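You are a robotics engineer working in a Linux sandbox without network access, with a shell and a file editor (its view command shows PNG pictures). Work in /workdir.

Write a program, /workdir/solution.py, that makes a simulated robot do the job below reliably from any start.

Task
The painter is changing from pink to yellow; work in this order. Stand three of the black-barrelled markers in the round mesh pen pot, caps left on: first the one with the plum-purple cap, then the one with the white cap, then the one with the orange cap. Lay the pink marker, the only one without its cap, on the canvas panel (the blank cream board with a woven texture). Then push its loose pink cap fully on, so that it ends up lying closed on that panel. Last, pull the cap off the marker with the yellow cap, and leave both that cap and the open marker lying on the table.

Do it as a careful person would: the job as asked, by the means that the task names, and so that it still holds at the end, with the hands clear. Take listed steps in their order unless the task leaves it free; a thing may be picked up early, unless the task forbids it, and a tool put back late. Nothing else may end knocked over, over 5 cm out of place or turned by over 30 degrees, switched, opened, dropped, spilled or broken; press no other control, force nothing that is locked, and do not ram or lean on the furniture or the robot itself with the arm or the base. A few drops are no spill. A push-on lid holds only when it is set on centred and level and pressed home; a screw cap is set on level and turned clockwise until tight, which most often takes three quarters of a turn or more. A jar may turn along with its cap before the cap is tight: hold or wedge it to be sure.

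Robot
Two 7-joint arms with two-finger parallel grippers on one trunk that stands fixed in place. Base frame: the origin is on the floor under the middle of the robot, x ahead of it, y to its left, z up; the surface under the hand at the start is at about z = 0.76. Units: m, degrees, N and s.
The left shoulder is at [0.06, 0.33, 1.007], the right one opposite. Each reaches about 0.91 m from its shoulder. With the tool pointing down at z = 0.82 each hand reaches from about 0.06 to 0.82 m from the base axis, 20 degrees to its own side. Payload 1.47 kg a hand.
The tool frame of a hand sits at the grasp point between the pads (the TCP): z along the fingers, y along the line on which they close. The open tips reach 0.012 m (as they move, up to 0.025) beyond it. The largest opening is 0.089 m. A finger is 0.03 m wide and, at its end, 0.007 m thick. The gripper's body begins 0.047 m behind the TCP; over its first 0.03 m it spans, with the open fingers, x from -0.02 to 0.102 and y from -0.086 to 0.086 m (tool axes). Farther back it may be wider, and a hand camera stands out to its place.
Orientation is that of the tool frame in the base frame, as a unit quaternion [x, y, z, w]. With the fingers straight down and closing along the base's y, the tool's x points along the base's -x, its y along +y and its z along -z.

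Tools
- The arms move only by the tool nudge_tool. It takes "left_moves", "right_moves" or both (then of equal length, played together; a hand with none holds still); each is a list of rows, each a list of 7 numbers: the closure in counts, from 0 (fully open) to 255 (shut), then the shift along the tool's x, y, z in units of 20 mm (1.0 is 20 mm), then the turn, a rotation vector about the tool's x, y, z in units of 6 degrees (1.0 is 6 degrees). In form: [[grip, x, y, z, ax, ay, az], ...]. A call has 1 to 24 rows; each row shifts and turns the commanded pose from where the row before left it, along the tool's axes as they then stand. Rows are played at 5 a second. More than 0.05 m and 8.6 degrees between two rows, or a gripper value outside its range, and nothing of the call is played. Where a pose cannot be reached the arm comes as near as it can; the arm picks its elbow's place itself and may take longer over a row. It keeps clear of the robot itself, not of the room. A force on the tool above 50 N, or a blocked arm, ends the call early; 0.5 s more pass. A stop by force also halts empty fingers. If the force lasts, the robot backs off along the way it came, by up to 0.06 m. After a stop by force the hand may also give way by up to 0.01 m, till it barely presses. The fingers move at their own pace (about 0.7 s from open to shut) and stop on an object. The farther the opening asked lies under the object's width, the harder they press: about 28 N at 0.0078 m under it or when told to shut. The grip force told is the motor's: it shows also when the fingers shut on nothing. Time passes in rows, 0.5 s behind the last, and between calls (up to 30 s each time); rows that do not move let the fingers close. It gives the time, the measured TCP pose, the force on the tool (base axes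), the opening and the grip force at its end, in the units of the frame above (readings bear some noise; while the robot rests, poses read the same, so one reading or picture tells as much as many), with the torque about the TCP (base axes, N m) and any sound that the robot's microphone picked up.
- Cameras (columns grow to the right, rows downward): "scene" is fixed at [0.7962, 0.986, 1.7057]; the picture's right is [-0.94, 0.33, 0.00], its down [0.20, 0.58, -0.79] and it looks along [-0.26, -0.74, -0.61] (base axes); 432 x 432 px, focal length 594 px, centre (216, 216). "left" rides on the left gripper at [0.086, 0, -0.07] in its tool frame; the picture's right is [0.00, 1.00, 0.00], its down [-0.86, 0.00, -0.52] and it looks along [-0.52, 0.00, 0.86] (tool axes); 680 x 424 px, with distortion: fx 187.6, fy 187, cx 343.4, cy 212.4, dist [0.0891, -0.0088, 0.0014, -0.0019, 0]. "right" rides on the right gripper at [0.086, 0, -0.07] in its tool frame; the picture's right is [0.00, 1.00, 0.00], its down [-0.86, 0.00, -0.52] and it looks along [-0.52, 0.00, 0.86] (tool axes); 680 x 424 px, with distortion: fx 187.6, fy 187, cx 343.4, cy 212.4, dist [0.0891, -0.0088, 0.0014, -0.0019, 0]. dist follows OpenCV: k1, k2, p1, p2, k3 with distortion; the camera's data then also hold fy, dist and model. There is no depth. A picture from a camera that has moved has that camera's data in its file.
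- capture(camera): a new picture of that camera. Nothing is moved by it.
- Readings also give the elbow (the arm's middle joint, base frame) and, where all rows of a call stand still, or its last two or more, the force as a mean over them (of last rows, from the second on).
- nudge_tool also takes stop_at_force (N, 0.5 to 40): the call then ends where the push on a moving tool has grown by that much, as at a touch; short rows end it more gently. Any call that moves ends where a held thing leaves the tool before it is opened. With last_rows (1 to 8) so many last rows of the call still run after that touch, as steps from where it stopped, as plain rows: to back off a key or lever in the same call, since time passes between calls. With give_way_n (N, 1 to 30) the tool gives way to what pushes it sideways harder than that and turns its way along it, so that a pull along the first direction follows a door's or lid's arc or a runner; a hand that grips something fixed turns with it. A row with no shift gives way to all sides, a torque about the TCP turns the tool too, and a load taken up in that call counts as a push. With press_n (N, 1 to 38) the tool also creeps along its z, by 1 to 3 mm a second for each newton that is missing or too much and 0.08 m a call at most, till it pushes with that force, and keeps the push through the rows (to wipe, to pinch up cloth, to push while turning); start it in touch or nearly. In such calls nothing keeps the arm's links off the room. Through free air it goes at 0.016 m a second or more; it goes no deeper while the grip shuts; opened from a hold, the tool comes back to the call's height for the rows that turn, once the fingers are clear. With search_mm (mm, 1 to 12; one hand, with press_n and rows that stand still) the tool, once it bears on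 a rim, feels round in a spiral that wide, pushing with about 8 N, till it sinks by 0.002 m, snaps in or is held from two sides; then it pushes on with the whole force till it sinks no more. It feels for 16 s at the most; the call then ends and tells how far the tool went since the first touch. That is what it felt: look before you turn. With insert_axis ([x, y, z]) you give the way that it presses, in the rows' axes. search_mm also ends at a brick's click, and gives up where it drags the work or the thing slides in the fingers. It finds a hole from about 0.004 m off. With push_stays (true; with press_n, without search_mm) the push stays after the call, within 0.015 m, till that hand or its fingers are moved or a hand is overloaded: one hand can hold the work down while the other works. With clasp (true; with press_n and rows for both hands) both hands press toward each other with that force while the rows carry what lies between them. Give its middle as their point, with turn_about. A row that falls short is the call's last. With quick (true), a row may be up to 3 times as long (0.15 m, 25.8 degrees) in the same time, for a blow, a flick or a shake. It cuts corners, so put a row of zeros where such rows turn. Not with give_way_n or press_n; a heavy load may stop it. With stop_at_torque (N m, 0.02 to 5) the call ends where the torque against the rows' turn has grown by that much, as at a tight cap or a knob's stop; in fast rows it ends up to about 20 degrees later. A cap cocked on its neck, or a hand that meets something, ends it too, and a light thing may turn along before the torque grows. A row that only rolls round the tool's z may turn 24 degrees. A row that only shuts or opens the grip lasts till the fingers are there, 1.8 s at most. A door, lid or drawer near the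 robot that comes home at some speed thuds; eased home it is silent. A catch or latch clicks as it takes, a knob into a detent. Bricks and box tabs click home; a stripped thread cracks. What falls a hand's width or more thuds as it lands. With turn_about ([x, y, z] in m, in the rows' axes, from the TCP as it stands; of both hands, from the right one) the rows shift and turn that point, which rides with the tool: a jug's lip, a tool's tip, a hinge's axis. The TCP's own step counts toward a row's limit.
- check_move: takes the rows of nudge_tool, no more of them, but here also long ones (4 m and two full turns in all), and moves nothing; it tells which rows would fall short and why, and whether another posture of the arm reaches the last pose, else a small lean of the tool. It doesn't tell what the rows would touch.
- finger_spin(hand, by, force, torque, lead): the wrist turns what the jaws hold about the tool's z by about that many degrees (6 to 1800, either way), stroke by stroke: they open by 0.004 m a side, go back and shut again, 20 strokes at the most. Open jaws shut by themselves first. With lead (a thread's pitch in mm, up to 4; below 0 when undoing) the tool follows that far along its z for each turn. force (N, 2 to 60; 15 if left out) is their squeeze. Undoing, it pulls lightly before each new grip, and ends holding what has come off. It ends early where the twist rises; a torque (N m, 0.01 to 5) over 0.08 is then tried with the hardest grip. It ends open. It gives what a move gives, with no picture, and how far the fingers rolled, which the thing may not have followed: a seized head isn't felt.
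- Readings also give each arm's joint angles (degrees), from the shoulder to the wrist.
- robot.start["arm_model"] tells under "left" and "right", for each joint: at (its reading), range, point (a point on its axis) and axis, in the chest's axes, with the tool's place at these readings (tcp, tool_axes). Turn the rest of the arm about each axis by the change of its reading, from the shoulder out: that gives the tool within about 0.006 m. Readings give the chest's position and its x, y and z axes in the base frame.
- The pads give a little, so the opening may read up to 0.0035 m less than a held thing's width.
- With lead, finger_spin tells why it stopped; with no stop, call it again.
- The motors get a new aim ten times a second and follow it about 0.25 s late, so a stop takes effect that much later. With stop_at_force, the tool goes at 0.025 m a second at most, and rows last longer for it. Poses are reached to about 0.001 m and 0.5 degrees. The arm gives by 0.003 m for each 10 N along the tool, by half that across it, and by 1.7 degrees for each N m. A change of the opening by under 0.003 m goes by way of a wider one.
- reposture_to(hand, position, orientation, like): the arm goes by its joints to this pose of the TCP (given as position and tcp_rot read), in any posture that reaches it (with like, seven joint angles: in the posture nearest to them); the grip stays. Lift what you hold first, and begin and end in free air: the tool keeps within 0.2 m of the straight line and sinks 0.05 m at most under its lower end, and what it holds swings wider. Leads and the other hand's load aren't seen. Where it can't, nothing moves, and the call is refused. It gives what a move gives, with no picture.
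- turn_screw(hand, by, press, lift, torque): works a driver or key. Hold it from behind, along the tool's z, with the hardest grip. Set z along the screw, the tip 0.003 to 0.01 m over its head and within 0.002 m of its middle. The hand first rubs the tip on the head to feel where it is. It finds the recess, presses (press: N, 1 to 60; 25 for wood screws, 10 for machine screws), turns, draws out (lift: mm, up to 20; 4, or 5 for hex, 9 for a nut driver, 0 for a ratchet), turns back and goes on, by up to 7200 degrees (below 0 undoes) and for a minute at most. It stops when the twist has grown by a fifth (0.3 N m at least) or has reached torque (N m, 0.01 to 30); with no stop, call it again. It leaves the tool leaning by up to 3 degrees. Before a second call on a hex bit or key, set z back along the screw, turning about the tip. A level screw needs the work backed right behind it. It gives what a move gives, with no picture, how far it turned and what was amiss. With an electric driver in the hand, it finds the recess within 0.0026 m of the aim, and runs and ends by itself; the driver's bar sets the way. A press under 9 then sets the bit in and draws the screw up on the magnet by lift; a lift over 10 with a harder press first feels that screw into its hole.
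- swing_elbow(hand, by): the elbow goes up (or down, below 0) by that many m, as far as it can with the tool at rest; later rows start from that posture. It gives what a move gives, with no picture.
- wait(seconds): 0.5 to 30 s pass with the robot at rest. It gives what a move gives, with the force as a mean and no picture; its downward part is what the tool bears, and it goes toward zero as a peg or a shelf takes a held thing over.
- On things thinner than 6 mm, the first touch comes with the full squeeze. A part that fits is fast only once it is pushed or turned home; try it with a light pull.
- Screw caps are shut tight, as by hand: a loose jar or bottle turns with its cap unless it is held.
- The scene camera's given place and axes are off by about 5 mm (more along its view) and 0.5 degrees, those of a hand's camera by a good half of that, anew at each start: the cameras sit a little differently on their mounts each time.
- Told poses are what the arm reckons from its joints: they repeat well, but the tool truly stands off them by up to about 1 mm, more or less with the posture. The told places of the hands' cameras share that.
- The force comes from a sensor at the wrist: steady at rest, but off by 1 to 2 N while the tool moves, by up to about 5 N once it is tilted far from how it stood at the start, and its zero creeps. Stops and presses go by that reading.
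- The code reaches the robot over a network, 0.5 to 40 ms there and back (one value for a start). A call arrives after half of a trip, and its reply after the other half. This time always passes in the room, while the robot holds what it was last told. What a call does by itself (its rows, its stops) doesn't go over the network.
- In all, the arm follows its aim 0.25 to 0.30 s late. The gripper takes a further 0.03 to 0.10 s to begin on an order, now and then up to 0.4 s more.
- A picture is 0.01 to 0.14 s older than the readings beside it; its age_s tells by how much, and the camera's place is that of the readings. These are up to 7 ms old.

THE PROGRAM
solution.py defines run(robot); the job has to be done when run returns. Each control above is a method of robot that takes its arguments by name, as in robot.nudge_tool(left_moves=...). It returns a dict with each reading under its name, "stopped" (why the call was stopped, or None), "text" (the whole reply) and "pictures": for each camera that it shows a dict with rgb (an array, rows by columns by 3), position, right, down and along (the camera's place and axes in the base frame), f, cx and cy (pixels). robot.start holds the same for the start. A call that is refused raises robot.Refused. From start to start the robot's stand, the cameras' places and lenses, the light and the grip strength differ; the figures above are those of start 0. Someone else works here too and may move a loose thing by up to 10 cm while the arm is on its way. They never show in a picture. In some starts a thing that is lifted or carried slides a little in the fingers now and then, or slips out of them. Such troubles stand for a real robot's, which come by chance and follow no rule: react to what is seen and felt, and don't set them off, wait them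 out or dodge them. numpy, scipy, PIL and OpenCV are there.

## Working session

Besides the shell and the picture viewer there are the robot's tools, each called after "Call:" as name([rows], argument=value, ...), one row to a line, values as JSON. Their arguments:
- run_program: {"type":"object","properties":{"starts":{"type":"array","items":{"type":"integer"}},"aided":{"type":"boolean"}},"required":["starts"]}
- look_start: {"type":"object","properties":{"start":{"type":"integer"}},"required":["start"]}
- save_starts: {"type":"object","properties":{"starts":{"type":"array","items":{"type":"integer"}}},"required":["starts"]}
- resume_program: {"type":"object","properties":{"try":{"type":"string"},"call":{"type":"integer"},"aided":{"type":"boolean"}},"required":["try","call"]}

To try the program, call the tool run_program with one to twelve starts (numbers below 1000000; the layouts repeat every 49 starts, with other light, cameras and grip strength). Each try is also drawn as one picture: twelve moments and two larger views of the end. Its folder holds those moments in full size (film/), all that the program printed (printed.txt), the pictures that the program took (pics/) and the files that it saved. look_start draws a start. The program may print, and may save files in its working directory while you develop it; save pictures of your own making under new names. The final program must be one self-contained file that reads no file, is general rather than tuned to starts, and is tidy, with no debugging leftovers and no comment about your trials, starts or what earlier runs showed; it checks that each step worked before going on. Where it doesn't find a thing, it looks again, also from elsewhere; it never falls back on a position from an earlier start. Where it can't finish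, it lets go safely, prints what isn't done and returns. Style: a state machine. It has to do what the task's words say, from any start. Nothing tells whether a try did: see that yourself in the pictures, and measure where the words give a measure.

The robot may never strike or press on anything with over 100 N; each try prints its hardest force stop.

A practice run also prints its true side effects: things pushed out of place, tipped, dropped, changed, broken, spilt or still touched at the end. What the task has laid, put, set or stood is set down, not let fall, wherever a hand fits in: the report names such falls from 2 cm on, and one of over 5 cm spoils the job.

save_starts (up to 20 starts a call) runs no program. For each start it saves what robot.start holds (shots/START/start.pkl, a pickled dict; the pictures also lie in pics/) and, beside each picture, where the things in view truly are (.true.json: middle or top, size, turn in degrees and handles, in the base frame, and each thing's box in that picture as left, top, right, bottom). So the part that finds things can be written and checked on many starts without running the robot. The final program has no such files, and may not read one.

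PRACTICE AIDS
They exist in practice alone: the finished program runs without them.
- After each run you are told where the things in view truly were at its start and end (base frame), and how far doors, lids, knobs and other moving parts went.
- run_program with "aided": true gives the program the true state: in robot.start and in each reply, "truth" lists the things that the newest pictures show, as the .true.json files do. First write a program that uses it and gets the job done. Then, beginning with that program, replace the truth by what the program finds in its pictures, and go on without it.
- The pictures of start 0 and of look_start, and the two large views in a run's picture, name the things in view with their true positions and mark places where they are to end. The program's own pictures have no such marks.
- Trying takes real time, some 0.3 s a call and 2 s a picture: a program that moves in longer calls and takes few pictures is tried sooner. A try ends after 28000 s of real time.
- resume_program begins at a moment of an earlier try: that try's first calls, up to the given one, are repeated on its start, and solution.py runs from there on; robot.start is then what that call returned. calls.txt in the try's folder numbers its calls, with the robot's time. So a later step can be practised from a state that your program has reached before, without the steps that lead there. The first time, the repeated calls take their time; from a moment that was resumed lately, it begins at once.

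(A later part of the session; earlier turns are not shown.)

```bash
cd /workdir; cat src/b_see.py
```

```text
# ------------------------------------------------------------------ pictures

class View:
    """A hand camera's picture, with the means to read it at places in the room."""

    def __init__(self, picture, mount, opening=0.0):
        self.rgb = np.asarray(picture["rgb"], np.float32) / 255
        self.opening = opening
        self.told_position = np.array(picture["position"], float)
        axes = np.array([picture["right"], picture["down"], picture["along"]], float).T
        self.told_axes = Rotation.from_matrix(axes).as_matrix()
        self.focal = np.array([picture["f"], picture.get("fy", picture["f"])], float)
        self.centre = np.array([picture["cx"], picture["cy"]], float) - 0.5
        self.distortion = np.array(picture.get("dist", np.zeros(5)), float)
        self.remount(mount)

    def remount(self, mount):
        """Corrects the told pose by a shift and a turn in the camera's own axes."""
        self.position = self.told_position + self.told_axes @ mount[:3]
        self.axes = self.told_axes @ Rotation.from_rotvec(mount[3:6]).as_matrix()

    def balance(self, table_z):
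        """Removes the colour cast, taking the table and its papers for grey."""
        colours, seen = self.sample(Grid.around(self.position, 0.3, 0.006).points(table_z))
        colours = colours[seen & (colours.max(-1) < 0.98) & (colours.min(-1) > 0.06)]
        if len(colours) > 200:
            cast = np.log(colours / colours[:, 1:2])
            grey = np.abs(cast - np.median(cast, 0)).max(1) < 0.12
            gains = np.exp(np.average(cast[grey], axis=0, weights=colours[grey, 1]))
            clipped = self.rgb.min(-1, keepdims=True) > 0.93
            self.rgb = np.where(clipped, self.rgb, self.rgb / gains).astype(np.float32)
        return self

    def project(self, points):
        local = (points - self.position) @ self.axes
        x, y = (np.clip(local[..., i] / np.maximum(local[..., 2], 1e-4), -2.2, 2.2) for i in (0, 1))
        k1, k2, p1, p2, k3 = self.distortion
        r2 = np.minimum(x * x + y * y, 5)
        gain = 1 + r2 * (k1 + r2 * (k2 + r2 * k3))
        u = x * gain + 2 * p1 * x * y + p2 * (r2 + 2 * x * x)
        v = y * gain + p1 * (r2 + 2 * y * y) + 2 * p2 * x * y
        return np.stack([u, v], -1) * self.focal + self.centre

    def sample(self, points, interpolation=cv2.INTER_LINEAR, image=None):
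        """Colours (or an image's values) at a 2-D array of points, and which are in view past the fingers."""
        pixels = self.project(points).astype(np.float32)
        u, v = pixels[..., 0], pixels[..., 1]
        rows, columns = self.rgb.shape[:2]
        aside = np.abs(u - self.centre[0])
        beside_fingers = v < FINGER_ROW + 0.6 * np.maximum(aside - 135, 0)
        between_fingers = (aside < 720 * self.opening - 6) & (v < 350)
        seen = (u > 1) & (v > 1) & (u < columns - 2) & (v < rows - 2) & (beside_fingers | between_fingers)
        return cv2.remap(self.rgb if image is None else image, u, v, interpolation), seen


@dataclass
class Grid:
    """A level raster: rows run along x and columns along y."""
    corner: np.ndarray
    shape: tuple
    step: float

    @classmethod
    def around(cls, centre, radius, step):
        count = int(2 * radius / step) + 1
        return cls(np.array(centre[:2], float) - radius, (count, count), step)

    @classmethod
    def between(cls, low, high, step):
        return cls(np.array(low, float), tuple(int(n) for n in np.subtract(high, low) / step), step)

    def point(self, cell, z):
        return at_height(self.corner + self.step * np.asarray(cell), z)

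    def points(self, z):
        cells = np.indices(self.shape).transpose(1, 2, 0)
        return np.dstack([self.corner + self.step * cells, np.full(self.shape, z)])

    def read(self, image, points):
        """The raster's values at the points, zero outside it."""
        cells = np.rint((points[..., :2] - self.corner) / self.step).astype(int)
        inside = ((cells >= 0) & (cells < self.shape)).all(-1)
        cells[~inside] = 0
        return image[cells[..., 0], cells[..., 1]] * inside

    def blur(self, image, sigma):
        return cv2.GaussianBlur(image.astype(np.float32), (0, 0), sigma / self.step)

    def disc(self, radius):
        size = 2 * round(radius / self.step) + 1
        return cv2.getStructuringElement(cv2.MORPH_ELLIPSE, (size, size))

    def peaks(self, image, spacing, least, most):
        tops = np.argwhere((image >= cv2.dilate(image, self.disc(spacing))) & (image > least))
        return tops[np.argsort(-image[tuple(tops.T)])[:most]]


def top_view(views, grid, z):
    """The plane at height z from above, each spot taken from the view that shows it best."""
    points = grid.points(z)
    image, best = np.zeros(points.shape, np.float32), np.zeros(grid.shape)
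    for view in views:
        colours, seen = view.sample(points)
        merit = seen * (view.position[2] - z) / ((points - view.position) ** 2).sum(-1)
        image[merit > best] = colours[merit > best]
        best = np.maximum(best, merit)
    return image, best > 0


def hsv(image):
    return cv2.split(cv2.cvtColor(np.clip(image, 0, None).astype(np.float32), cv2.COLOR_RGB2HSV))


def paint_likeness(image, paint, lenient=False):
    """How much each pixel looks like the paint (None: any paint), from 0 to 1."""
    hue, saturation, value = hsv(image)
    if paint == "white":
        return ramp(saturation, 0.30 if lenient else 0.18, 0.10 if lenient else 0.06) * ramp(value, 0.25, 0.55)
    if paint is None:
        return np.maximum(ramp(saturation * value, 0.06, 0.14), 0.8 * ramp(value, 0.35, 0.6))
    middle, spread, least_saturation, darkest, brightest = PAINTS[paint]
    if lenient:
        spread, least_saturation, darkest = 1.6 * spread, 0.65 * least_saturation, 0.75 * darkest
    return (np.exp(-0.5 * (wrap(hue - middle) / spread) ** 2)
            * ramp(saturation, 0.5 * least_saturation, least_saturation)
            * ramp(value, 0.6 * darkest, darkest) * ramp(value, brightest + 0.2, brightest))


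def blackness(image):
    _, saturation, value = hsv(image)
    return ramp(value, 0.48, 0.24) * ramp(saturation * value, 0.16, 0.08)


# --------------------------------------------------------- camera calibration

def match_spots(views, centre, z):
    """Pairs of sight lines (in told camera axes) to the same spots near the table."""
    patch, search = 9, 14
    grid, border = Grid.around(centre, 0.2, 0.001), patch + search
    points, tops, pairs = grid.points(z), [], []
    for view in views:
        colours, seen = view.sample(points, cv2.INTER_CUBIC)
        seen &= np.linalg.norm(points - view.position, axis=-1) < 1.6 * (view.position[2] - z)
        inner = cv2.erode(seen.astype(np.uint8), np.ones((2 * border + 1,) * 2, np.uint8), borderValue=0)
        tops.append((grid.blur(np.sqrt(255 * colours.mean(-1).clip(0) + 10), 0.0008), inner))
    for i, j in zip(*np.triu_indices(len(views), 1)):
        (first, first_seen), (second, second_seen) = tops[i], tops[j]
        corners = cv2.goodFeaturesToTrack(first, 120, 0.003, 9, mask=first_seen & second_seen, blockSize=7)
        for c, r in [] if corners is None else corners.reshape(-1, 2).astype(int):
            fit = cv2.matchTemplate(second[r - border:r + border + 1, c - border:c + border + 1],
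                                    first[r - patch:r + patch + 1, c - patch:c + patch + 1], cv2.TM_CCOEFF_NORMED)
            offset = sharp_peak(fit)
            if offset is not None:
                spots = grid.point((r, c), z), grid.point((r, c) + offset - search, z)
                lines = [(spot - views[k].position) @ views[k].axes for spot, k in zip(spots, (i, j))]
                pairs.append((i, j, *lines))
    return pairs


def sharp_peak(fit):
    """Sub-pixel place of a high and well-defined correlation peak, or None."""
    r, c = np.unravel_index(fit.argmax(), fit.shape)
    if fit[r, c] < 0.85 or min(r, c) == 0 or max(r, c) == len(fit) - 1:
        return None
    n = fit[r - 1:r + 2, c - 1:c + 2]
    slope = np.array([n[2, 1] - n[0, 1], n[1, 2] - n[1, 0]]) / 2
    mixed = (n[2, 2] + n[0, 0] - n[0, 2] - n[2, 0]) / 4
    bend = np.array([[n[2, 1] + n[0, 1] - 2 * n[1, 1], mixed], [mixed, n[1, 2] + n[1, 0] - 2 * n[1, 1]]])
    if np.linalg.eigvalsh(bend).max() > -0.008:
        return None
    return np.array([r, c]) - np.linalg.solve(bend, slope)


def calibrate(views, centre, table_z, table_doubt):
    """The camera's mounting error and the table's height that make the views agree."""
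    doubts = np.array([0.006] * 3 + [0.01] * 3 + [table_doubt])
    guess = np.zeros(7)

    def misfit(x):
        for view in views:
            view.remount(x)
        places, axes = np.array([v.position for v in views]), np.array([v.axes for v in views])
        depths = table_z + x[6] - places[:, 2]
        spots, slants = [], []
        for index, lines in ((firsts, first_lines), (seconds, second_lines)):
            lines = np.einsum("nij,nj->ni", axes[index], lines)
            slants.append(lines[:, :2] / lines[:, 2:])
            spots.append(places[index, :2] + slants[-1] * depths[index, None])
        gap, parallax = (spots[0] - spots[1]) / depths.mean(), unit(slants[0] - slants[1] + 1e-9)
        across = gap[:, 0] * parallax[:, 1] - gap[:, 1] * parallax[:, 0]
        return np.r_[across / 0.0012, (gap * parallax).sum(1) / 0.0032, x / doubts]

    for _ in range(2):
        pairs = match_spots(views, centre, table_z + guess[6])
        if len(pairs) < 30:
            return None
        firsts, seconds, first_lines, second_lines = (np.array(column) for column in zip(*pairs))
        for loss in ("soft_l1", "cauchy"):
            guess = least_squares(misfit, guess, loss=loss, x_scale=0.001).x
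        misfit(guess)
    return guess[:6], table_z + guess[6]


# ------------------------------------------------------------- finding things

@dataclass(frozen=True)
class Kind:
    """What to look for: a 'capped' marker, an 'open' marker or a loose 'cap'."""
    paint: str
    form: str

    @property
    def span(self):
        return {"capped": (TAIL, CAP_END), "open": (TAIL, NIB), "cap": (-CAP_LENGTH / 2, CAP_LENGTH / 2)}[self.form]

    @property
    def radius(self):
        return CAP_RADIUS if self.form == "cap" else BARREL_RADIUS

    def __str__(self):
        return f"{self.paint} cap" if self.form == "cap" else f"{self.form} {self.paint} marker"


@dataclass
class Rod:
    """A marker or cap in the room.  Its axis points to the nib, or to a loose cap's mouth."""
    kind: Kind
    centre: np.ndarray
    axis: np.ndarray
    score: float = 1.0

    @property
    def heading(self):
        return bearing(self.axis)

    def at(self, station):
        return self.centre + np.multiply.outer(station, self.axis)

    def distance(self, points):
        """Level distance of points from the rod's axis."""
        return flat_distance(points, self.at(np.clip((points - self.centre) @ self.axis, *self.kind.span)))

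    def overlaps(self, other):
        return (self.distance(other.at(np.linspace(*other.kind.span, 12))) < 0.007).sum() > 2

    def matches(self, other, gap, angle):
        return flat_distance(self.centre, other.centre) < gap and abs(wrap(self.heading - other.heading)) < angle


def likeness(name, image, seen, paint):
    """One of the maps by which the parts of a rod with that paint are told."""
    if name == "seen":
        return seen
    if name == "shade":
        return np.log(image.max(-1).clip(0) + 0.03)
    if name == "black":
        return blackness(image) * seen
    return paint_likeness(image, "white" if name == "cone" else paint, lenient=name != "paint") * seen


def cover(read, name, first, last, width=0.004):
    """How well a map covers a stretch of rods, of which one side may be smeared, lettered or in glare."""
    stripes = read(name, np.arange(first, last + 1e-6, 0.004), np.linspace(-width, width, 5)).mean(1)
    return (stripes.mean(1) + np.sort(stripes, 1)[:, -2:].mean(1)) / 2


def ring_score(read, slack):
    """How clearly markers show their ring between two black stretches, within the slack of its place."""
    stations, across = RING + np.arange(-slack, slack + 1e-6, 0.001), np.array([-0.0035, 0, 0.0035])
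    band = np.median(read("ring", stations, across), axis=2)
    beside = np.minimum(*(np.median(read("black", stations + shift, across), axis=2) for shift in (-0.006, 0.006)))
    return (band * beside).max(1)


def rod_score(kind, read):
    """How well rods match their kind; read(map, stations, offsets) gives arrays [rod, station, offset]."""
    def mean(name, stations, offsets):
        return read(name, np.array(stations), np.array(offsets)).mean((1, 2))

    if kind.form == "cap":
        around = (mean("paint", np.linspace(-0.016, 0.016, 9), (-0.013, 0.013))
                  + mean("paint", (-0.033, -0.029, 0.029, 0.033), (-0.003, 0, 0.003)))
        halves = cover(read, "paint", -0.016, 0, 0.005), cover(read, "paint", 0.002, 0.018, 0.005)
        return np.minimum(*halves) * ramp(around, 1.0, 0.1)
    barrel = np.min([cover(read, "black", -0.058, -0.052), cover(read, "black", -0.038, -0.006),
                     cover(read, "black", -0.004, 0.022) + SHEEN], 0)
    steps = np.diff(read("shade", np.arange(-0.04, 0.025, 0.004), np.arange(-0.009, 0.0091, 0.002)), axis=2)
    low, high = np.percentile(steps, (30, 70), axis=1)
    streaks = (low.clip(0) - high.clip(None, 0)).sum(1)
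    if kind.form == "capped":
        front = np.minimum(cover(read, "paint", 0.031, 0.047, 0.005), 1.2 * cover(read, "paint", 0.048, 0.064, 0.005))
    else:
        cone = mean("cone", (0.045, 0.048), (-0.001, 0.001))
        front = cover(read, "black", 0.024, 0.036, 0.003) * ramp(cone, -0.2, 0.7)
    rounded = ramp(streaks, 0.15, 0.6) if kind.paint in (None, "white") else ramp(streaks, 0.0, 0.4)
    return np.sqrt(ramp(ring_score(read, 0.003), 0, 0.6)) * ramp(barrel, 0.25, 0.7) * rounded * front


def find_rods(views, grid, z, kind, least=0.3):
    """All lying rods of a kind whose axis is near height z, the likeliest first."""
    image, seen = top_view(views, grid, z + 0.003)
    maps = {name: likeness(name, image, seen, kind.paint) for name in ("paint", "ring", "black", "cone", "shade")}
    if kind.form == "cap":
        seeds, seed_station = grid.peaks(grid.blur(maps["paint"], 0.008), 0.004, 0.1, 60), 0.0
    else:
        spots = grid.blur(maps["ring"], 0.002) - grid.blur(maps["ring"], 0.005)
        seeds, seed_station = grid.peaks(spots * grid.blur(maps["black"], 0.005), 0.002, 0.015, 200), RING
    axes, sides = direction(np.arange(0.0, 360, 2)), direction(np.arange(90.0, 450, 2))
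    rods = []
    for seed in seeds:
        centres = grid.point(seed, z) - seed_station * axes

        def read(name, stations, offsets):
            return grid.read(maps[name], centres[:, None, None] + stations[:, None, None] * axes[:, None, None]
                             + offsets[:, None] * sides[:, None, None])

        scores = rod_score(kind, read)
        best = sum(np.roll(scores, shift) for shift in (-1, 0, 1)).argmax()
        if scores[best] > least:
            rods.append(Rod(kind, centres[best], axes[best], float(scores[best])))
    return best_distinct(rods, lambda rod, other: flat_distance(rod.centre, other.centre) < 0.009)


def best_distinct(rods, same):
    distinct = []
    for rod in sorted(rods, key=lambda rod: -rod.score):
        if not any(same(rod, other) for other in distinct):
            distinct.append(rod)
    return distinct


def level_strip(view, rod, stations, offsets, rise=0.0):
    """Colours [station, offset] on a level plane along a rod, and which are seen."""
    side = unit(np.cross(UP, rod.axis))
    return view.sample(rod.at(stations)[:, None] + offsets[:, None] * side + rise * UP)


def rod_reader(view, kind, centres, axes):
    """A reader, as rod_score takes it, for rods in any attitude: it reads the side that faces the camera."""
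    sides = unit(np.cross(view.position - centres, axes))
    facing = np.cross(axes, sides)

    def read(name, stations, offsets):
        rises = np.sqrt((kind.radius ** 2 - offsets ** 2).clip(0))
        across = offsets[:, None] * sides[:, None] + rises[:, None] * facing[:, None]
        points = (centres[:, None] + stations[:, None] * axes[:, None])[:, :, None] + across[:, None]
        colours, seen = view.sample(points.reshape(len(centres), -1, 3))
        return likeness(name, colours, seen, kind.paint).reshape(points.shape[:3])
    return read


def flank_parts(kind):
    """The stretches of a rod whose flanks may show: the map, first and last station, radius and weight."""
    if kind.form == "cap":
        return [("ring", first, first + 0.009, CAP_RADIUS, 1) for first in (-0.017, -0.0085, 0.0, 0.008)]
    parts = [("black", first, first + 0.014, BARREL_RADIUS, 0.6) for first in (-0.038, -0.022, -0.006, 0.01)]
    parts += [("black", -0.057, -0.051, BARREL_RADIUS - 0.0003, 0.4), ("ring", -0.049, -0.043, BARREL_RADIUS, 1.5)]
    if kind.form == "open":
        return parts + [("black", 0.029, 0.038, BARREL_RADIUS - 0.001, 0.6), ("cone", 0.042, 0.046, 0.004, 0.6),
                        ("ring", 0.055, 0.059, 0.0018, 0.5)]
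    return parts + [("ring", 0.03, 0.038, CAP_RADIUS, 1), ("ring", 0.038, 0.052, CAP_RADIUS, 0.4),
                    ("ring", 0.052, 0.064, CAP_RADIUS, 0.4)]


def centre_across(view, rod):
    """Moves and turns a lying rod so that its flanks fall on the edges in the picture."""
    step, offsets = 0.0002, np.arange(-0.018, 0.01801, 0.0002)
    read, middle = rod_reader(view, rod.kind, rod.centre[None], rod.axis[None]), sum(rod.kind.span) / 2
    shifts, slopes = np.meshgrid(np.arange(-0.005, 0.00501, 0.0001), np.arange(-0.12, 0.1201, 0.002))
    total = -5 * np.abs(shifts) - 0.1 * np.abs(slopes)
    for name, first, last, radius, weight in flank_parts(rod.kind):
        stations = np.arange(first, last, 0.0005)
        if read("seen", stations, offsets).mean() < 0.9:
            continue
        profile = np.percentile(read(name, stations, offsets)[0], 80, axis=0).astype(np.float32)[:, None]
        if name == "black":
            profile = cv2.morphologyEx(profile, cv2.MORPH_CLOSE, np.ones((round(0.004 / step), 1), np.uint8))
        rising = 10 * np.gradient(cv2.GaussianBlur(profile, (0, 0), 0.0008 / step)[:, 0])
        lines = shifts + slopes * ((first + last) / 2 - middle)
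        edges = np.interp(lines - radius, offsets, rising).clip(0), np.interp(lines + radius, offsets, -rising).clip(0)
        total += weight * (np.sqrt(edges[0] * edges[1]) + 0.25 * (edges[0] + edges[1]))
    best = np.unravel_index(total.argmax(), total.shape)
    side = np.cross(UP, rod.axis)
    side /= unit(np.cross(view.position - rod.centre, rod.axis)) @ side
    axis = unit(rod.axis + slopes[best] * side)
    return replace(rod, centre=rod.at(middle) + shifts[best] * side - middle * axis, axis=axis)


def band_fits(kind, read):
    """How well markers' rings, and the front ends of their black parts, fall on those in the picture."""
    def edge(name, station):
        steps = np.arange(-0.00275, 0.003, 0.0005)
        return read(name, station + steps, np.array([-0.002, 0, 0.002])).mean(2) @ -np.sign(steps) / 6

    name, station = ("ring", MOUTH) if kind.form == "capped" else ("cone", NECK)
    front = edge("black", station), -edge(name, station)
    ring = edge("ring", RING + 0.0017), -edge("ring", RING - 0.0017)
    return np.minimum(*ring), 0.6 * np.minimum(*front) + 0.2 * sum(front)


def centre_along(view, rod):
    """Slides a lying rod along its axis so that its bands, or a cap's far end, fall on those in the picture."""
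    slides = np.arange(-0.01, 0.01, 0.00025)
    read = rod_reader(view, rod.kind, rod.at(slides), np.tile(rod.axis, (len(slides), 1)))
    if rod.kind.form == "cap":
        far, steps = -np.sign((view.position - rod.centre) @ rod.axis), np.arange(-0.00275, 0.003, 0.0005)
        end = far * (CAP_LENGTH / 2 + steps), np.array([-0.002, 0, 0.002])
        fit = read("seen", *end).all((1, 2)) * (read("ring", *end).mean(2) @ -np.sign(steps)) / 6
    else:
        fit = sum(band_fits(rod.kind, read))
    return replace(rod, centre=rod.at(slides[(fit - np.abs(slides)).argmax()]))


def sharpen(view, rod):
    """The exact pose of a lying rod from one view, scored anew."""
    for _ in range(2):
        rod = centre_along(view, centre_across(view, rod))
    rod = centre_across(view, rod)
    read = rod_reader(view, rod.kind, rod.centre[None], rod.axis[None])
    return replace(rod, score=float(rod_score(rod.kind, read)[0]))


def examine(views, rod):
    """A lying rod's pose and score from the few views that show it best."""
    def merit(view):
        seen = level_strip(view, rod, np.linspace(*rod.kind.span, 12), np.array([-0.008, 0.008]))[1]
        return seen.mean() ** 4 * (view.position - rod.centre)[2] / ((view.position - rod.centre) ** 2).sum()

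    best = sorted(views, key=merit, reverse=True)[:3]
    rods = sorted((sharpen(view, rod) for view in best if merit(view) >= 0.5 * merit(best[0])),
                  key=lambda rod: -rod.score)
    return replace(rods[0], score=max(0.9 * rods[0].score, float(np.mean([rod.score for rod in rods[:2]]))))


def fit_held(view, rod, station, side):
    """A marker in the fingers, if it has slid along itself or tipped about the station where it is held."""
    slides, tips = (x.ravel() for x in np.meshgrid(np.arange(-0.025, 0.0251, 0.001), np.arange(-45.0, 45.1, 1.0)))
    axes = direction(tips) @ np.array([rod.axis, np.cross(side, rod.axis), side])
    centres = rod.at(station) + (slides - station)[:, None] * axes
    read = rod_reader(view, rod.kind, centres, axes)
    ring, front = band_fits(rod.kind, read)
    fit = np.sqrt(ring.clip(0) * (0.2 + front.clip(0))) * ramp(ring_score(read, 0.0), 0.1, 0.5)
    unmoved = np.exp(-(slides / 0.006) ** 2 - (tips / 7) ** 2)
    best = (fit * (1 + unmoved - 8 * np.abs(slides) - 0.005 * np.abs(tips))).argmax()
    return Rod(rod.kind, centres[best], axes[best], float(fit[best]))


def fit_standing(views, kind, pot):
    """The marker that best fits the views among all that could stand cap up in the pot."""
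    disc = Grid.around(np.zeros(2), POT_RADIUS - BARREL_RADIUS, 0.008).points(0.0).reshape(-1, 3)
    disc = disc[flat_distance(disc, np.zeros(3)) < POT_RADIUS - BARREL_RADIUS]
    tops = np.vstack([disc, (POT_RADIUS - CAP_RADIUS) * direction(np.arange(0.0, 360, 6))]) + POT_HEIGHT * UP
    feet = np.repeat(disc + (POT_FLOOR + 0.002) * UP, len(tops), 0)
    axes = unit(np.tile(tops, (len(disc), 1)) - feet)
    centres, scores = pot + feet - TAIL * axes, []
    for view in views:
        read = rod_reader(view, kind, centres, axes)
        cap, barrel = (read(name, np.linspace(first, last, 6), np.array([-0.003, 0.003])).mean((1, 2))
                       for name, first, last in (("paint", 0.034, 0.064), ("black", -0.038, 0.024)))
        scores.append(cap * barrel)
    scores = np.mean(scores, 0)
    return Rod(kind, centres[scores.argmax()], axes[scores.argmax()], float(scores.max()))


def end_brightness(view, cap, end):
    """The brightness of one end (1 or -1) of a lying cap beside that of its wall: the mouth is dark."""
    spots = np.arange(-0.002, 0.0021, 0.001)
    face = (cap.at(end * CAP_LENGTH / 2) + spots[:, None, None] * UP + spots[:, None] * np.cross(UP, cap.axis))
    body, _ = level_strip(view, cap, np.arange(-0.015, 0.015, 0.002), np.arange(-0.005, 0.0051, 0.001), 0.005)
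    darkest = min(np.median(view.sample(face - end * inset * cap.axis)[0].max(-1)) for inset in (0, 0.001, 0.002))
    return darkest / np.percentile(body.max(-1), 80)


def find_pot(views, grid, table_z):
    """The middle of the pot's foot and the strength of its pale, round rim in the views."""
    reach = round((POT_RADIUS + 0.01) / grid.step)
    radii = np.hypot(*(np.indices((2 * reach + 1,) * 2) - reach)) * grid.step
    rim, outside = (np.exp(-0.5 * ((radii - r) / max(grid.step, 0.0008)) ** 2).astype(np.float32)
                    for r in (POT_RADIUS, POT_RADIUS + 0.007))
    rim, outside = rim / rim.sum(), outside / outside.sum()
    points = grid.points(table_z + POT_HEIGHT)
    total, weights = np.zeros(grid.shape, np.float32), np.full(grid.shape, 0.2, np.float32)
    for view in views:
        colours, seen = view.sample(points)
        seen &= np.linalg.norm(points - view.position, axis=-1) < 2.2 * (view.position[2] - points[0, 0, 2])
        ridges = cv2.morphologyEx(colours.min(-1), cv2.MORPH_TOPHAT, grid.disc(0.004))
        ridges = ramp(ridges, 0.03, 0.15).astype(np.float32) * seen
        share = cv2.filter2D(seen.astype(np.float32), -1, rim, borderType=cv2.BORDER_CONSTANT)
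        total += (share > 0.55) * cv2.filter2D(ridges, -1, rim - outside, borderType=cv2.BORDER_CONSTANT)
        weights += (share > 0.55) * share
    strength = total / weights
    cell = np.unravel_index(strength.argmax(), grid.shape)
    return grid.point(cell, table_z), float(strength[cell])


def find_panel(views, grid, table_z):
    """The pale rectangle of the panel's size: its middle, the heading of its long side, and a score."""
    z = table_z + PANEL_THICKNESS
    image, seen = top_view(views, grid, z)
    _, saturation, value = hsv(image)
    pale = (ramp(value, 0.35, 0.55) * ramp(saturation, 0.35, 0.25) * seen).astype(np.float32)
    whole = cv2.morphologyEx(pale, cv2.MORPH_CLOSE, grid.disc(0.009))
    reach = round(0.11 / grid.step)
    offsets = (np.indices((2 * reach + 1,) * 2).transpose(1, 2, 0) - reach) * grid.step
    best = (None, 0.0, -1.0)
    for heading in np.arange(0.0, 180, 3):
        sides = [np.abs(offsets @ direction(heading + turn)[:2]) - size / 2 for turn, size in zip((0, 90), PANEL_SIZE)]
        out = np.maximum(*sides)
        inner, frame, outer = out < 0, (out < 0) & (out > -0.008), (out > 0) & (out < 0.008)
        kernel = (0.4 * inner / inner.sum() + 0.6 * frame / frame.sum() - 1.0 * outer / outer.sum())
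        fit = cv2.filter2D(whole, -1, kernel.astype(np.float32), borderType=cv2.BORDER_CONSTANT)
        if fit.max() > best[2]:
            best = (grid.point(np.unravel_index(fit.argmax(), grid.shape), z), heading, float(fit.max()))
    return best


def bare_table(image):
    return blackness(image) > 0.5


def find_tall_things(views, grid, table_z):
    """Points on top of whatever stands tall: they hide table that is known to be bare, and no view looks through."""
    images = [bare_table(view.rgb).astype(np.uint8) for view in views]
    images = [cv2.erode(image, np.ones((5, 5), np.uint8)) + cv2.dilate(image, np.ones((3, 3), np.uint8))
              for image in images]
    wide = Grid.around(np.mean(WORK_AREA, 0), 0.9, 0.006)
    samples = [view.sample(wide.points(table_z), cv2.INTER_NEAREST, image) for view, image in zip(views, images)]
    bare = np.any([seen & (values == 2) for values, seen in samples], 0)
    heights, solid = np.zeros(grid.shape), np.ones(grid.shape, bool)
    for height in np.arange(0.02, 0.15, 0.02):
        points, hiding = grid.points(table_z + height), np.zeros(grid.shape, int)
        for view, image in zip(views, images):
            values, seen = view.sample(points, cv2.INTER_NEAREST, image)
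            behind = points + (points - view.position) * height / (view.position[2] - table_z - height)
            solid &= ~(seen & (values == 2))
            hiding += seen & (values == 0) & wide.read(bare, behind)
        heights[solid & (hiding > 1)] = height + 0.015
    return (grid.points(table_z) + heights[..., None] * UP)[heights > 0.06]
```

```bash
cd /workdir; cat src/c_move.py; cat dev/hook.py dev/inject.py dev/mk.py
```

```text
# --------------------------------------------------------------------- moving

class Setback(Exception):
    """A step did not work out; the state machine lets go, looks again and retries."""


class Shortfall(Setback):
    """An arm could not reach a pose."""


class Lost(Setback):
    """A thing is nowhere to be seen."""


@dataclass(frozen=True)
class Pose:
    """A tool pose.  The camera is on the side opposite the yaw; a lean tips the wrist towards the yaw."""
    position: np.ndarray
    yaw: float
    lean: float = 0.0

    @property
    def axes(self):
        (c, s, _), (cl, sl, _) = direction(self.yaw), direction(self.lean)
        return np.array([[-c * cl, -s, -c * sl], [-s * cl, c, -s * sl], [sl, 0, -cl]])

    def shifted(self, shift):
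        return replace(self, position=self.position + shift)

    def gap(self, other):
        """The distance from another pose, with a degree of turn counted as two millimetres."""
        turn = math.hypot(wrap(self.yaw - other.yaw), self.lean - other.lean)
        return np.linalg.norm(self.position - other.position) + 0.002 * turn

    def no_lower_than(self, z):
        return self.shifted(max(z - self.position[2], 0) * UP)


def placing(tool_point, place, yaw, lean):
    """The pose that brings a point of the tool frame to a place in the room."""
    pose = Pose(np.asarray(place, float), yaw, lean)
    return pose.shifted(-pose.axes @ tool_point)


class Arms:
    """The robot's two arms, moved along straight lines between poses."""

    def __init__(self, robot):
        self.robot, self.reading = robot, robot.start
        self.grips = {hand: 0.0 for hand in HANDS}
        self.heard = ""
        chest = np.array(robot.start["chest position"])
        self.shoulders = {hand: chest + SHOULDER * [1, SIDES[hand], 1] for hand in HANDS}

    def frame(self, hand):
        return np.array(self.reading[f"{hand}_position"]), Rotation.from_quat(self.reading[f"{hand}_tcp_rot"])

    def pose(self, hand):
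        position, turn = self.frame(hand)
        axes = turn.as_matrix()
        return Pose(position, bearing(axes[:, 1]) - 90, bearing([-axes[2, 2], axes[2, 0]]))

    def opening(self, hand):
        return self.reading[f"{hand}_opening"]

    def twist(self, hand, pose):
        """The yaw from the arm's own direction; the wrist turns from about 0 to 360 and no farther."""
        return (pose.yaw - bearing(pose.position - self.shoulders[hand])) % 360

    def wrist(self, hand, pose):
        """Where the wrist is at a pose, from the shoulder."""
        return pose.position - WRIST_LENGTH * pose.axes[:, 2] - self.shoulders[hand]

    def spare_reach(self, hand, pose):
        """How far a pose is from the arm's limits, stretched or folded; negative beyond them."""
        along, wrist = pose.axes[:, 2], self.wrist(hand, pose)
        stretch = math.hypot(wrist @ along, np.linalg.norm(np.cross(wrist, along)) - WRIST_OFFSET)
        return min(UPPER_ARM + FOREARM - stretch, 0.4 * (np.linalg.norm(wrist[:2]) - FOLDED_ARM))

    def wrist_bend(self, hand, pose):
        """The angle between forearm and tool, with the elbow on top.  A wrist that is nearly straight may flip over."""
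        wrist = self.wrist(hand, pose)
        span = np.linalg.norm(wrist)
        cosine = np.clip((FOREARM ** 2 + span ** 2 - UPPER_ARM ** 2) / (2 * FOREARM * span), -1, 1)
        level, rise, _ = direction(math.degrees(math.asin(wrist[2] / span) - math.acos(cosine)) - FOREARM_DROOP)
        forearm = level * direction(bearing(wrist)) + rise * UP
        return math.degrees(math.acos(np.clip(forearm @ pose.axes[:, 2], -1, 1)))

    def path(self, hand, goals, step):
        """Poses from here on straight lines by way of the goals, at most a step and 7 degrees apart."""
        poses = [self.pose(hand)]
        roll = 180 + SIDES[hand] * self.reading[f"{hand}_joint angles"][6]
        twist = roll + wrap(self.twist(hand, poses[0]) - roll)
        for goal in goals:
            start, change = poses[-1], self.twist(hand, goal) - twist
            if abs(wrap(goal.yaw - start.yaw)) < 10 and abs(twist + wrap(change) - 180) < 190:
                change = wrap(change)
            twist += change
            turn, tip = change + wrap(goal.yaw - start.yaw - change), goal.lean - start.lean
            shift = goal.position - start.position
            count = max(1, math.ceil(np.linalg.norm(shift) / step), math.ceil(math.hypot(turn, tip) / 7))
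            poses += [Pose(start.position + part * shift, start.yaw + part * turn, start.lean + part * tip)
                      for part in np.arange(1, count + 1) / count]
        return poses[1:]

    def rows(self, hand, poses):
        position, turn = self.frame(hand)
        rows = []
        for pose in poses:
            then = Rotation.from_matrix(pose.axes)
            shift, twist = turn.inv().apply(pose.position - position), (turn.inv() * then).as_rotvec(degrees=True)
            rows.append([self.grips[hand], *(shift / 0.02).tolist(), *(twist / 6).tolist()])
            position, turn = pose.position, then
        return rows

    def take_reading(self, reply):
        self.reading = reply
        self.heard += f" {reply.get('heard') or ''}"

    def play(self, hand, poses, **options):
        """Plays a path and comes to rest.  Gives the part of it that the arm could not reach."""
        poses = poses + poses[-1:] * 2
        for first in range(0, len(poses), 24):
            part = poses[first:first + 24]
            self.take_reading(self.robot.nudge_tool(**{f"{hand}_moves": self.rows(hand, part)}, **options))
            if self.reading["stopped"]:
                break
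            if "out of reach" in self.reading["text"]:
                gaps = [pose.gap(self.pose(hand)) for pose in part]
                if gaps[-1] > 0.003:
                    return poses[first + int(np.argmin(gaps)):]
        return []

    def follow(self, hand, goals, step, **options):
        """Follows a path, raising the elbow where the arm falls short.  Tells why the hand was stopped, if it was."""
        rest = self.play(hand, self.path(hand, goals, step), **options)
        if rest:
            self.raise_elbow(hand)
            rest = self.play(hand, self.path(hand, rest, step), **options)
        if rest and rest[-1].gap(self.pose(hand)) > 0.008:
            raise Shortfall(f"the {hand} arm fell short")
        stopped = self.reading["stopped"]
        if stopped:
            self.wait()
        return stopped

    def raise_elbow(self, hand):
        self.take_reading(self.robot.swing_elbow(hand=hand, by=0.15))

    def is_twisted(self, hand):
        """Whether the upper arm has rolled so far that the elbow is no longer on top."""
        return abs(self.reading[f"{hand}_joint angles"][2]) > 35

    def reposture(self, hand, pose):
        """Takes a pose by the joints, with the elbow on top."""
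        side = SIDES[hand]
        like = [-side * bearing(pose.position - self.shoulders[hand]), 20, 0, 100, 0, 70,
                side * (self.twist(hand, pose) - 180)]
        self.take_reading(self.robot.reposture_to(
            hand=hand, position=pose.position.tolist(), orientation=Rotation.from_matrix(pose.axes).as_quat().tolist(),
            like=np.clip(like, -170, 170).tolist()))
        if self.reading["stopped"]:
            raise Setback(f"the {hand} arm was stopped: {self.reading['stopped']}")

    def wait(self, seconds=0.5):
        self.take_reading(self.robot.wait(seconds=seconds))

    def move(self, hand, *goals, step=0.035):
        """Goes through free air by way of the goals."""
        stopped = self.follow(hand, goals, step)
        if stopped:
            raise Setback(f"the {hand} arm was stopped: {stopped}")

    def shift(self, hand, shift, step=0.035):
        self.move(hand, self.pose(hand).shifted(shift), step=step)

    def feel(self, hand, goal, force, step=0.0015):
        """Goes slowly towards the goal; tells whether something stopped the hand."""
        return bool(self.follow(hand, [goal], step, stop_at_force=force))

    def aim_fingers(self, hand, opening):
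        """Sets the opening that the fingers take during the next move."""
        self.grips[hand] = float(np.clip(255 * (1 - opening / FULL_OPENING), 0, 255))

    def set_fingers(self, hand, opening):
        self.aim_fingers(hand, opening)
        self.take_reading(self.robot.nudge_tool(**{f"{hand}_moves": [[self.grips[hand]] + [0.0] * 6] * 2}))
        return self.opening(hand)


def pad_point(lean, depth):
    """Where, in the tool frame, the pads bear on a level rod when they reach a depth below its axis."""
    if abs(lean) < 1:
        return np.array([0, 0, FINGER_TIP - depth])
    sine, cosine = abs(math.sin(math.radians(lean))), math.cos(math.radians(lean))
    run = min(2 * FINGER_HALF_WIDTH, depth / sine)
    return np.array([-np.sign(lean) * (FINGER_HALF_WIDTH - run / 2), 0, FINGER_TIP - (depth - run * sine / 2) / cosine])


# ---- development hook
import time as _time, pickle as _pickle, functools as _ft, builtins as _b
_LOG = open('log.txt', 'w'); _T = [0.0]; _TRUTH = {}; _VIEWS = []
def say(*a):
    _LOG.write('%6.1f ' % _T[0] + ' '.join(str(x) for x in a) + '\n'); _LOG.flush()
def print(*a):
    say('PRINT', *a); _b.print('%.0f' % _T[0], *[str(x)[:150] for x in a])
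def _f(x):
    if isinstance(x, Rod):
        s = '<%s %s h%.1f e%.1f s%.2f' % (x.kind, np.round(x.centre * 1e3, 1).tolist(), x.heading, math.degrees(math.asin(np.clip(x.axis[2], -1, 1))), x.score)
        n = ('%s marker cap' if x.kind.form == 'cap' else '%s paint marker') % x.kind.paint
        if n in _TRUTH:
            d = (x.centre - _TRUTH[n]['centre']) * 1e3; a = direction(x.heading)
            s += ' err(%.1f %.1f %.1f) tilt%s' % (d @ a, d @ np.cross(UP, a), d[2], _TRUTH[n].get('tilt'))
        return s + '>'
    if isinstance(x, Pose): return '[%s y%.0f l%.0f]' % (np.round(x.position * 1e3, 1).tolist(), x.yaw, x.lean)
    if isinstance(x, Grasp): return 'G(%s %.0f %d%s)' % (x.hand, x.station * 1e3, x.lean, ' flip' * x.flipped)
    if isinstance(x, View): return 'view'
    if isinstance(x, np.ndarray): return str(np.round(x, 4).tolist()) if x.size < 8 else 'array%s' % (x.shape,)
    if isinstance(x, (list, tuple)): return '(%s)' % ', '.join(_f(y) for y in x) if len(x) < 5 else '(%d items)' % len(x)
    if isinstance(x, float): return '%.4f' % x
    if callable(x) or isinstance(x, Grid): return '.'
    return str(x)
def _trace(owner, names, enter=False, args=True):
    for name in names.split():
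        fn = owner[name] if isinstance(owner, dict) else getattr(owner, name)
        def w(*a, _fn=fn, _n=name, **k):
            shown = [_f(x) for x in (a if isinstance(owner, dict) else a[1:])] if args else []
            if enter: say('>', _n, *shown)
            r = _fn(*a, **k)
            if not enter: say('  ', _n, *[s for s in shown if s not in ('.', 'view', '(view)')], '->', _f(r))
            return r
        if isinstance(owner, dict): owner[name] = w
        else: setattr(owner, name, w)
_trace(Job, 'pot_marker lower_into_pot lay_pink cap_pink leave_pink fetch_yellow uncap_yellow leave_yellow inspect', True)
_trace(Worker, 'roll_aside close_on put_down set_down_here let_go survey look_for find_mouth', True)
_trace(Worker, 'touch_table'); _trace(Table, 'find', args=False); _trace(Planner, 'finger_rooms' * 0 + 'potting_yaw')
_trace(globals(), 'find_pot find_panel fit_standing fit_held end_brightness calibrate', args=False)
_trace(Arms, 'set_fingers')
_rep = Arms.reposture
def _rep2(s, hand, pose):
    a = s.reading[hand + '_joint angles']; _rep(s, hand, pose); say('   reposture', hand, _f(pose), np.round(a).astype(int).tolist(), np.round(s.reading[hand + '_joint angles']).astype(int).tolist(), '%.4f' % s.pose(hand).gap(pose))
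Arms.reposture = _rep2
_feel = Arms.feel
def _feel2(s, hand, goal, force, step=0.0015):
    r = _feel(s, hand, goal, force, step); say('   feel', hand, force, r, _f(s.pose(hand)), 'left', np.round((goal.position - s.pose(hand).position) * 1e3, 1).tolist(), s.reading[hand + '_ft_force']); return r
Arms.feel = _feel2
_close = Worker.close_on
def _close2(s, rod, grasp, view):
    say('   rooms', _f(s.planner.finger_rooms(rod, grasp)), _f(s.table.room_beside(rod, *rod.kind.span))); return _close(s, rod, grasp, view)
Worker.close_on = _close2
class _Spy:
    def __init__(s, r): s._r = r; s.start = r.start; s.Refused = r.Refused; s.n = 0; s.last = r.start
    def __getattr__(s, n):
        def f(**k):
            s.n += 1
            try: r = getattr(s._r, n)(**k)
            except s.Refused as e: say('REFUSED', n, str(e)[:200]); raise
            if n == 'capture':
                t = r.get('truth') or []; t = t['things'] if isinstance(t, dict) else t
                _TRUTH.clear(); _TRUTH.update({x['name']: x for x in t if 'centre' in x})
                h = k['camera']; say('   pic', s.n, h)
                _VIEWS.append(dict(n=s.n, hand=h, pic={a: b for a, b in r['pictures'][h].items() if a != 'rgb'}, truth=dict(_TRUTH), mount=_JOB[0].mounts.get(h), reading={a: b for a, b in s.last.items() if a.startswith(('left', 'right'))}))
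                _pickle.dump(_VIEWS, open('views.pkl', 'wb'))
            elif n != 'check_move':
                _T[0] = r['time_s']; s.last = r
                for l in r['text'].split('\n'):
                    if not l.startswith(('left_', 'right_', 'chest', 'time_s')) and 'joints allow' not in l and 'as much as was asked' not in l: say('      >>', s.n, l[:200])
            return r
        return f
_JOB = []
def run(robot):
    job = Job(_Spy(robot)); _JOB.append(job); job.run()


# ---- development fault injection
_KEYS = {(0.345, 0.184, 1.14): 'A', (0.33, 0.21, 1.128): 'B', (0.346, 0.18, 1.126): 'C', (0.342, 0.192, 1.141): 'D', (0.349, 0.178, 1.172): 'E', (0.328, 0.214, 1.153): 'F'}
_SC = ['']; _DONE = set(); _STATE = ['']
def _once(tag):
    if tag in _DONE: return False
    _DONE.add(tag); print('INJECT', tag); return True
_DROPS = {'A': {PLUM: ('pot', .5), PINK_CAP: ('any', .3)}, 'B': {OPEN_PINK: ('any', .4), YELLOW: ('any', .6)},
          'E': {WHITE: ('pot', .15), ORANGE: ('pot', .85)}}
_play = Arms.play
def _play2(s, hand, poses, **o):
    job = _JOB[0]; hold = job.holds.get(hand)
    d = _DROPS.get(_SC[0], {}).get(hold.rod.kind) if hold else None
    if d and not o and len(poses) > 7 and poses[-1].position[2] > .9 and (d[0] == 'any' or hold.rod.kind in job.carried_to_pot) and _once('drop %s' % hold.rod.kind):
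        _play(s, hand, poses[:max(2, int(d[1] * len(poses)))]); say('   dropping at', _f(s.pose(hand)))
        s.set_fingers(hand, .03); s.wait(); s.set_fingers(hand, 0.0)
        s.reading = dict(s.reading, stopped='the held thing left the tool'); return []
    return _play(s, hand, poses, **o)
Arms.play = _play2
def _shift_rod(job, kind, d, turn=0):
    r = job.table.rods[kind]; job.table.forget(r); job.table.rods[kind] = job.table.lying(kind, r.centre + np.array([*d, 0]), r.heading + turn)
_pick = Worker.pick_up
def _pick2(s, kind, wishes):
    if _SC[0] == 'C' and kind in s.table.rods and _once('belief %s' % kind):
        _shift_rod(s, kind, {PLUM: (-.06, .07), WHITE: (-.09, -.03), ORANGE: (-.05, -.08), OPEN_PINK: (-.09, .02), PINK_CAP: (-.03, -.09), YELLOW: (-.07, .06)}.get(kind, (0, 0)), 25)
    hand = _pick(s, kind, wishes)
    if _SC[0] == 'F' and _once('fixture %s' % kind):
        if kind in POTTED.values(): s.table.pot = s.table.pot + {PLUM: [.07, .06, 0], WHITE: [-.02, -.095, 0], ORANGE: [.03, .015, 0]}[kind]
        if kind == OPEN_PINK: s.table.panel = s.table.panel + [.05, .08, 0]
        if kind == PINK_CAP: _shift_rod(s, OPEN_PINK, (.03, .06), 15)
    if _SC[0] == 'D' and _once('hold %s' % kind):
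        h = s.holds[hand]; r = h.rod
        if kind == PINK_CAP: r.centre = r.centre + [0, 0, .0045]
        else:
            st = h.station; ax = Rotation.from_rotvec([0, np.radians(10 if kind in (PLUM, OPEN_PINK) else -10), 0]).apply(r.axis)
            r.centre = r.at(st) - (st + .005) * ax; r.axis = ax
    return hand
Worker.pick_up = _pick2
_run = run
def run(robot):
    _SC[0] = _KEYS.get(tuple(round(x, 3) for x in robot.start['left_position']), ''); print('scenario', _SC[0]); _run(robot)
import glob,sys
src=''.join(open(f).read() for f in sorted(glob.glob('/workdir/src/[a-z]_*.py')))
open('/workdir/dev/sol.py','w').write(src)
extra='' if 'final' in sys.argv else open('/workdir/dev/hook.py').read()
if 'inject' in sys.argv: extra+=open('/workdir/dev/inject.py').read()
open('/workdir/solution.py','w').write(src+extra)
```

```bash
cd /workdir; cut -c1-200 runs/014_start11/log.txt | grep -E "PRINT|>>|None|REFUSED|> survey|yellow|> look_for" | head -90; cat dev/ds.py; cat dev/t26.py; ls runs/014_start9 runs/014_start9/pics | head -40
```

```text
   0.0 PRINT scenario C
  74.0    find -> <capped yellow marker [692.2, -104.0, 766.0] h55.9 e0.0 s0.68 err(-8.7 -5.0 -1.0) tilt89>
  74.0    potting_yaw None -> (230.0000, (left, right))
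  74.0 PRINT INJECT belief capped plum marker
 197.6 PRINT INJECT belief capped white marker
 208.4    find -> None
 208.4 > look_for capped white marker
 255.6 PRINT INJECT belief capped orange marker
 264.6    find -> None
 264.6 > look_for capped orange marker
 355.8 PRINT INJECT belief open pink marker
 365.6    find -> None
 365.6 > look_for open pink marker
 409.9 PRINT INJECT belief pink cap
 493.1       >> 232 heard: snap
 514.0 > fetch_yellow
 514.0 PRINT INJECT belief capped yellow marker
 524.4    find -> None
 524.4 > look_for capped yellow marker
 527.2    find -> None
 530.5    find -> None
 530.5 > survey
 611.3    find -> None
 611.3 PRINT Setback (bring the yellow marker within reach of both hands): the capped yellow marker is not in sight
 625.8 > fetch_yellow
 625.8 > look_for capped yellow marker
 625.8 > survey
 685.8    find -> None
 685.8 PRINT Setback (bring the yellow marker within reach of both hands): the capped yellow marker is not in sight
 700.8 > fetch_yellow
 700.8 > look_for capped yellow marker
 700.8 > survey
 770.1    find -> None
 770.1 PRINT Setback (bring the yellow marker within reach of both hands): the capped yellow marker is not in sight
 782.0 > fetch_yellow
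 782.0 > look_for capped yellow marker
 782.0 > survey
 840.7    find -> <capped yellow marker [692.6, -104.0, 766.0] h55.7 e0.0 s0.65 err(-8.5 -5.3 -1.0) tilt89>
 858.7    find -> <capped yellow marker [692.7, -96.0, 766.0] h56.6 e0.0 s0.60 err(-1.8 -0.9 -1.0) tilt89>
 858.7 > close_on <capped yellow marker [692.7, -96.0, 766.0] h56.6 e0.0 s0.60 err(-1.8 -0.9 -1.0) tilt89> G(right -52 0 flip) view
 868.3 > put_down right <capped yellow marker [360.0, -400.0, 766.0] h90.0 e0.0 s1.00 err(-306.0 333.0 -1.0) tilt89>
 885.3 > uncap_yellow
 895.5    find -> None
 895.5 > look_for capped yellow marker
 898.4    find -> <capped yellow marker [360.3, -401.9, 766.0] h88.6 e0.0 s0.42 err(-1.9 -0.4 -1.0) tilt89>
 902.8 > close_on <capped yellow marker [360.3, -400.9, 766.0] h89.0 e0.0 s0.22 err(-0.9 -0.3 -1.0) tilt89> G(right -20 -15) view
 927.2       >> 428 heard: pop
 927.2 > leave_yellow
 941.2 > look_for open yellow marker
 950.0    find -> <open yellow marker [359.9, -400.9, 765.5] h88.6 e0.0 s1.00 err(-0.9 1.1 -0.5) tilt90>
 950.0 > look_for yellow cap
 952.7    find -> None
 955.4    find -> <yellow cap [365.6, -303.2, 766.5] h-92.2 e0.0 s0.34 err(4.2 0.7 -0.5) tilt90>
 971.9 PRINT The job is done.
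import sys,os,pickle,time,glob; sys.path.insert(0,'/workdir/dev')
from sol import *
np.set_printoptions(suppress=True,linewidth=200,precision=2)
def load(run):
    d=f'/workdir/runs/{run}'; V=pickle.load(open(d+'/views.pkl','rb'))
    files=sorted(f for f in glob.glob(d+'/pics/*.png') if not os.path.basename(f).startswith('000'))
    assert len(files)==len(V),(len(files),len(V))
    mounts={}
    for v in V:
        if np.any(v['mount']): mounts.setdefault(v['hand'],v['mount'])
    out=[]
    for v,f in zip(V,files):
        pic=dict(v['pic'],rgb=cv2.imread(f)[...,::-1])
        w=View(pic,mounts[v['hand']],v['reading'][v['hand']+'_opening']).balance(.76)
        w.n,w.hand,w.truth,w.reading,w.file=v['n'],v['hand'],v['truth'],v['reading'],f
        out.append(w)
    return out
def true_rod(view,paint):
    """true pose from marker + cap entries; None if unknown"""
    t=view.truth; m,c=t.get(paint+' paint marker'),t.get(paint+' marker cap')
    if m is None: return None
    if c is not None and abs(np.linalg.norm(np.subtract(c['centre'],m['centre']))-.0495)<.003:
        return Rod(Kind(paint,'capped'),np.array(m['centre']),unit(np.subtract(c['centre'],m['centre'])))
    return None
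def fill_truth(V):
    """carry the truth over pictures that do not list a thing, where it stands still before and after"""
    names={n for v in V for n in v.truth}
    for n in names:
        idx=[i for i,v in enumerate(V) if n in v.truth]
        for i,v in enumerate(V):
            if n in v.truth: continue
            a=[j for j in idx if j<i][-1:]; b=[j for j in idx if j>i][:1]
            if (a and b and np.abs(np.subtract(V[a[0]].truth[n]['centre'],V[b[0]].truth[n]['centre'])).max()<.0011) or (not a and b[0]<12):
                v.truth=dict(v.truth); v.truth[n]=V[b[0]].truth[n]
    return V
def true_rods(v):
    out={}
    for p in ('plum','white','orange','yellow','pink'):
        r=true_rod(v,p); m,c=v.truth.get(p+' paint marker'),v.truth.get(p+' marker cap')
        if r is not None: out[r.kind]=r
        elif m and c and p in('yellow','pink'):
            if abs(m['tilt']-90)<3:
                a=direction(m['yaw']) if abs(wrap(m['yaw']+110))<1 else None
                h=70. if abs(m['centre'][2]-.766)<.0006 and p=='pink' else 90.
                out[Kind(p,'open')]=Rod(Kind(p,'open'),np.array(m['centre']),direction(h))
            out[Kind(p,'cap')]=Rod(Kind(p,'cap'),np.array(c['centre']),direction(-4. if p=='pink' else 90.))
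    return out
def err(r,t):
    d=(r.centre-t.centre)*1e3; h=wrap(r.heading-t.heading)
    if r.kind.form=='cap': h=wrap(2*h)/2
    return np.array([d@t.axis,d@np.cross(UP,t.axis),h])
def cached(run):
    f=f'/tmp/ds_{run}.pkl'
    if not os.path.exists(f):
        V=fill_truth(load(run))
        for v in V: v.rgb=v.rgb.astype(np.float16)
        pickle.dump(V,open(f,'wb'))
    V=pickle.load(open(f,'rb'))
    for v in V: v.rgb=v.rgb.astype(np.float32)
    return V
strip=level_strip
# offline planning check: which grasps and spots come out in each layout
from ds import *
import re
class R: pass
for run in sys.argv[1:]:
    V=load(run); r=R(); r.start={'chest position':[0,0,1.007],**V[11].reading}
    w=Worker(r); t=w.table; t.views=V[:12]; t.read_fixtures(); t.read_surroundings([]); t.read_rods(w.loose); pl=w.planner
    yaw,hands=pl.potting_yaw(); print(run,t.pot,'yaw',yaw,hands,[str(k) for k in w.loose if k not in t.rods],[round(x.score,2) for x in t.rods.values()])
    wishes=[Grasp(h,POTTING_STATION,POTTING_GRASP_LEAN) for h in hands]
    def show(g,rod): p=g.pose(rod); return '%s st%.0f l%d%s ease %.2f bend %.0f/%.0f'%(g.hand,g.station*1e3,g.lean,' flip'*g.flipped,pl.ease(g.hand,p),w.arms.wrist_bend(g.hand,p),w.arms.wrist_bend(g.hand,p.no_lower_than(.94)))
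    for k in (PLUM,WHITE,ORANGE):
        rod=t.rods[k]; g=pl.best_grasp(rod,wishes) or pl.best_grasp(rod,all_grasps(k)) or pl.best_grasp(rod,rolling_grasps(k),-np.inf); s=''
        if g not in wishes:
            t.forget(rod); spot=w.free_spot(k,rod.centre,rod.heading,lambda spot:pl.reaching(spot,[g],1.2) and pl.reaching(spot,wishes,1.8)); s='-> %s %.0f %s'%(spot.centre,spot.heading,show(pl.best_grasp(spot,wishes),spot))
        print('  ',k.paint,show(g,rod),s); t.forget(rod)
    spot=next(filter(pl.holder_at,t.panel_spots(OPEN_PINK))); h=pl.holder_at(spot); print('   panel',spot.heading,show(holder_grasp(h),spot),'|',show(helper_grasp(other_hand(h)),spot))
    if YELLOW in t.rods:
        rod=t.rods[YELLOW]; spot=w.free_spot(YELLOW,rod.centre,rod.heading,lambda spot:pl.holder_at(spot,.9),PULL); h=pl.holder_at(spot); print('   yellow',spot.centre,spot.heading,show(holder_grasp(h),spot),'|',show(helper_grasp(other_hand(h)),spot))
runs/014_start9:
calls.txt
film
film.png
log.txt
pics
printed.txt
solution.py
views.pkl

runs/014_start9/pics:
000_left.json
000_left.png
000_right.json
000_right.png
000_scene.json
000_scene.png
009_left.json
009_left.png
011_left.json
011_left.png
014_left.json
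014_left.png
016_left.json
016_left.png
020_left.json
020_left.png
024_left.json
024_left.png
028_right.json
028_right.png
030_right.json
030_right.png
033_right.json
033_right.png
035_right.json
035_right.png
039_right.json
039_right.png
043_right.json
```

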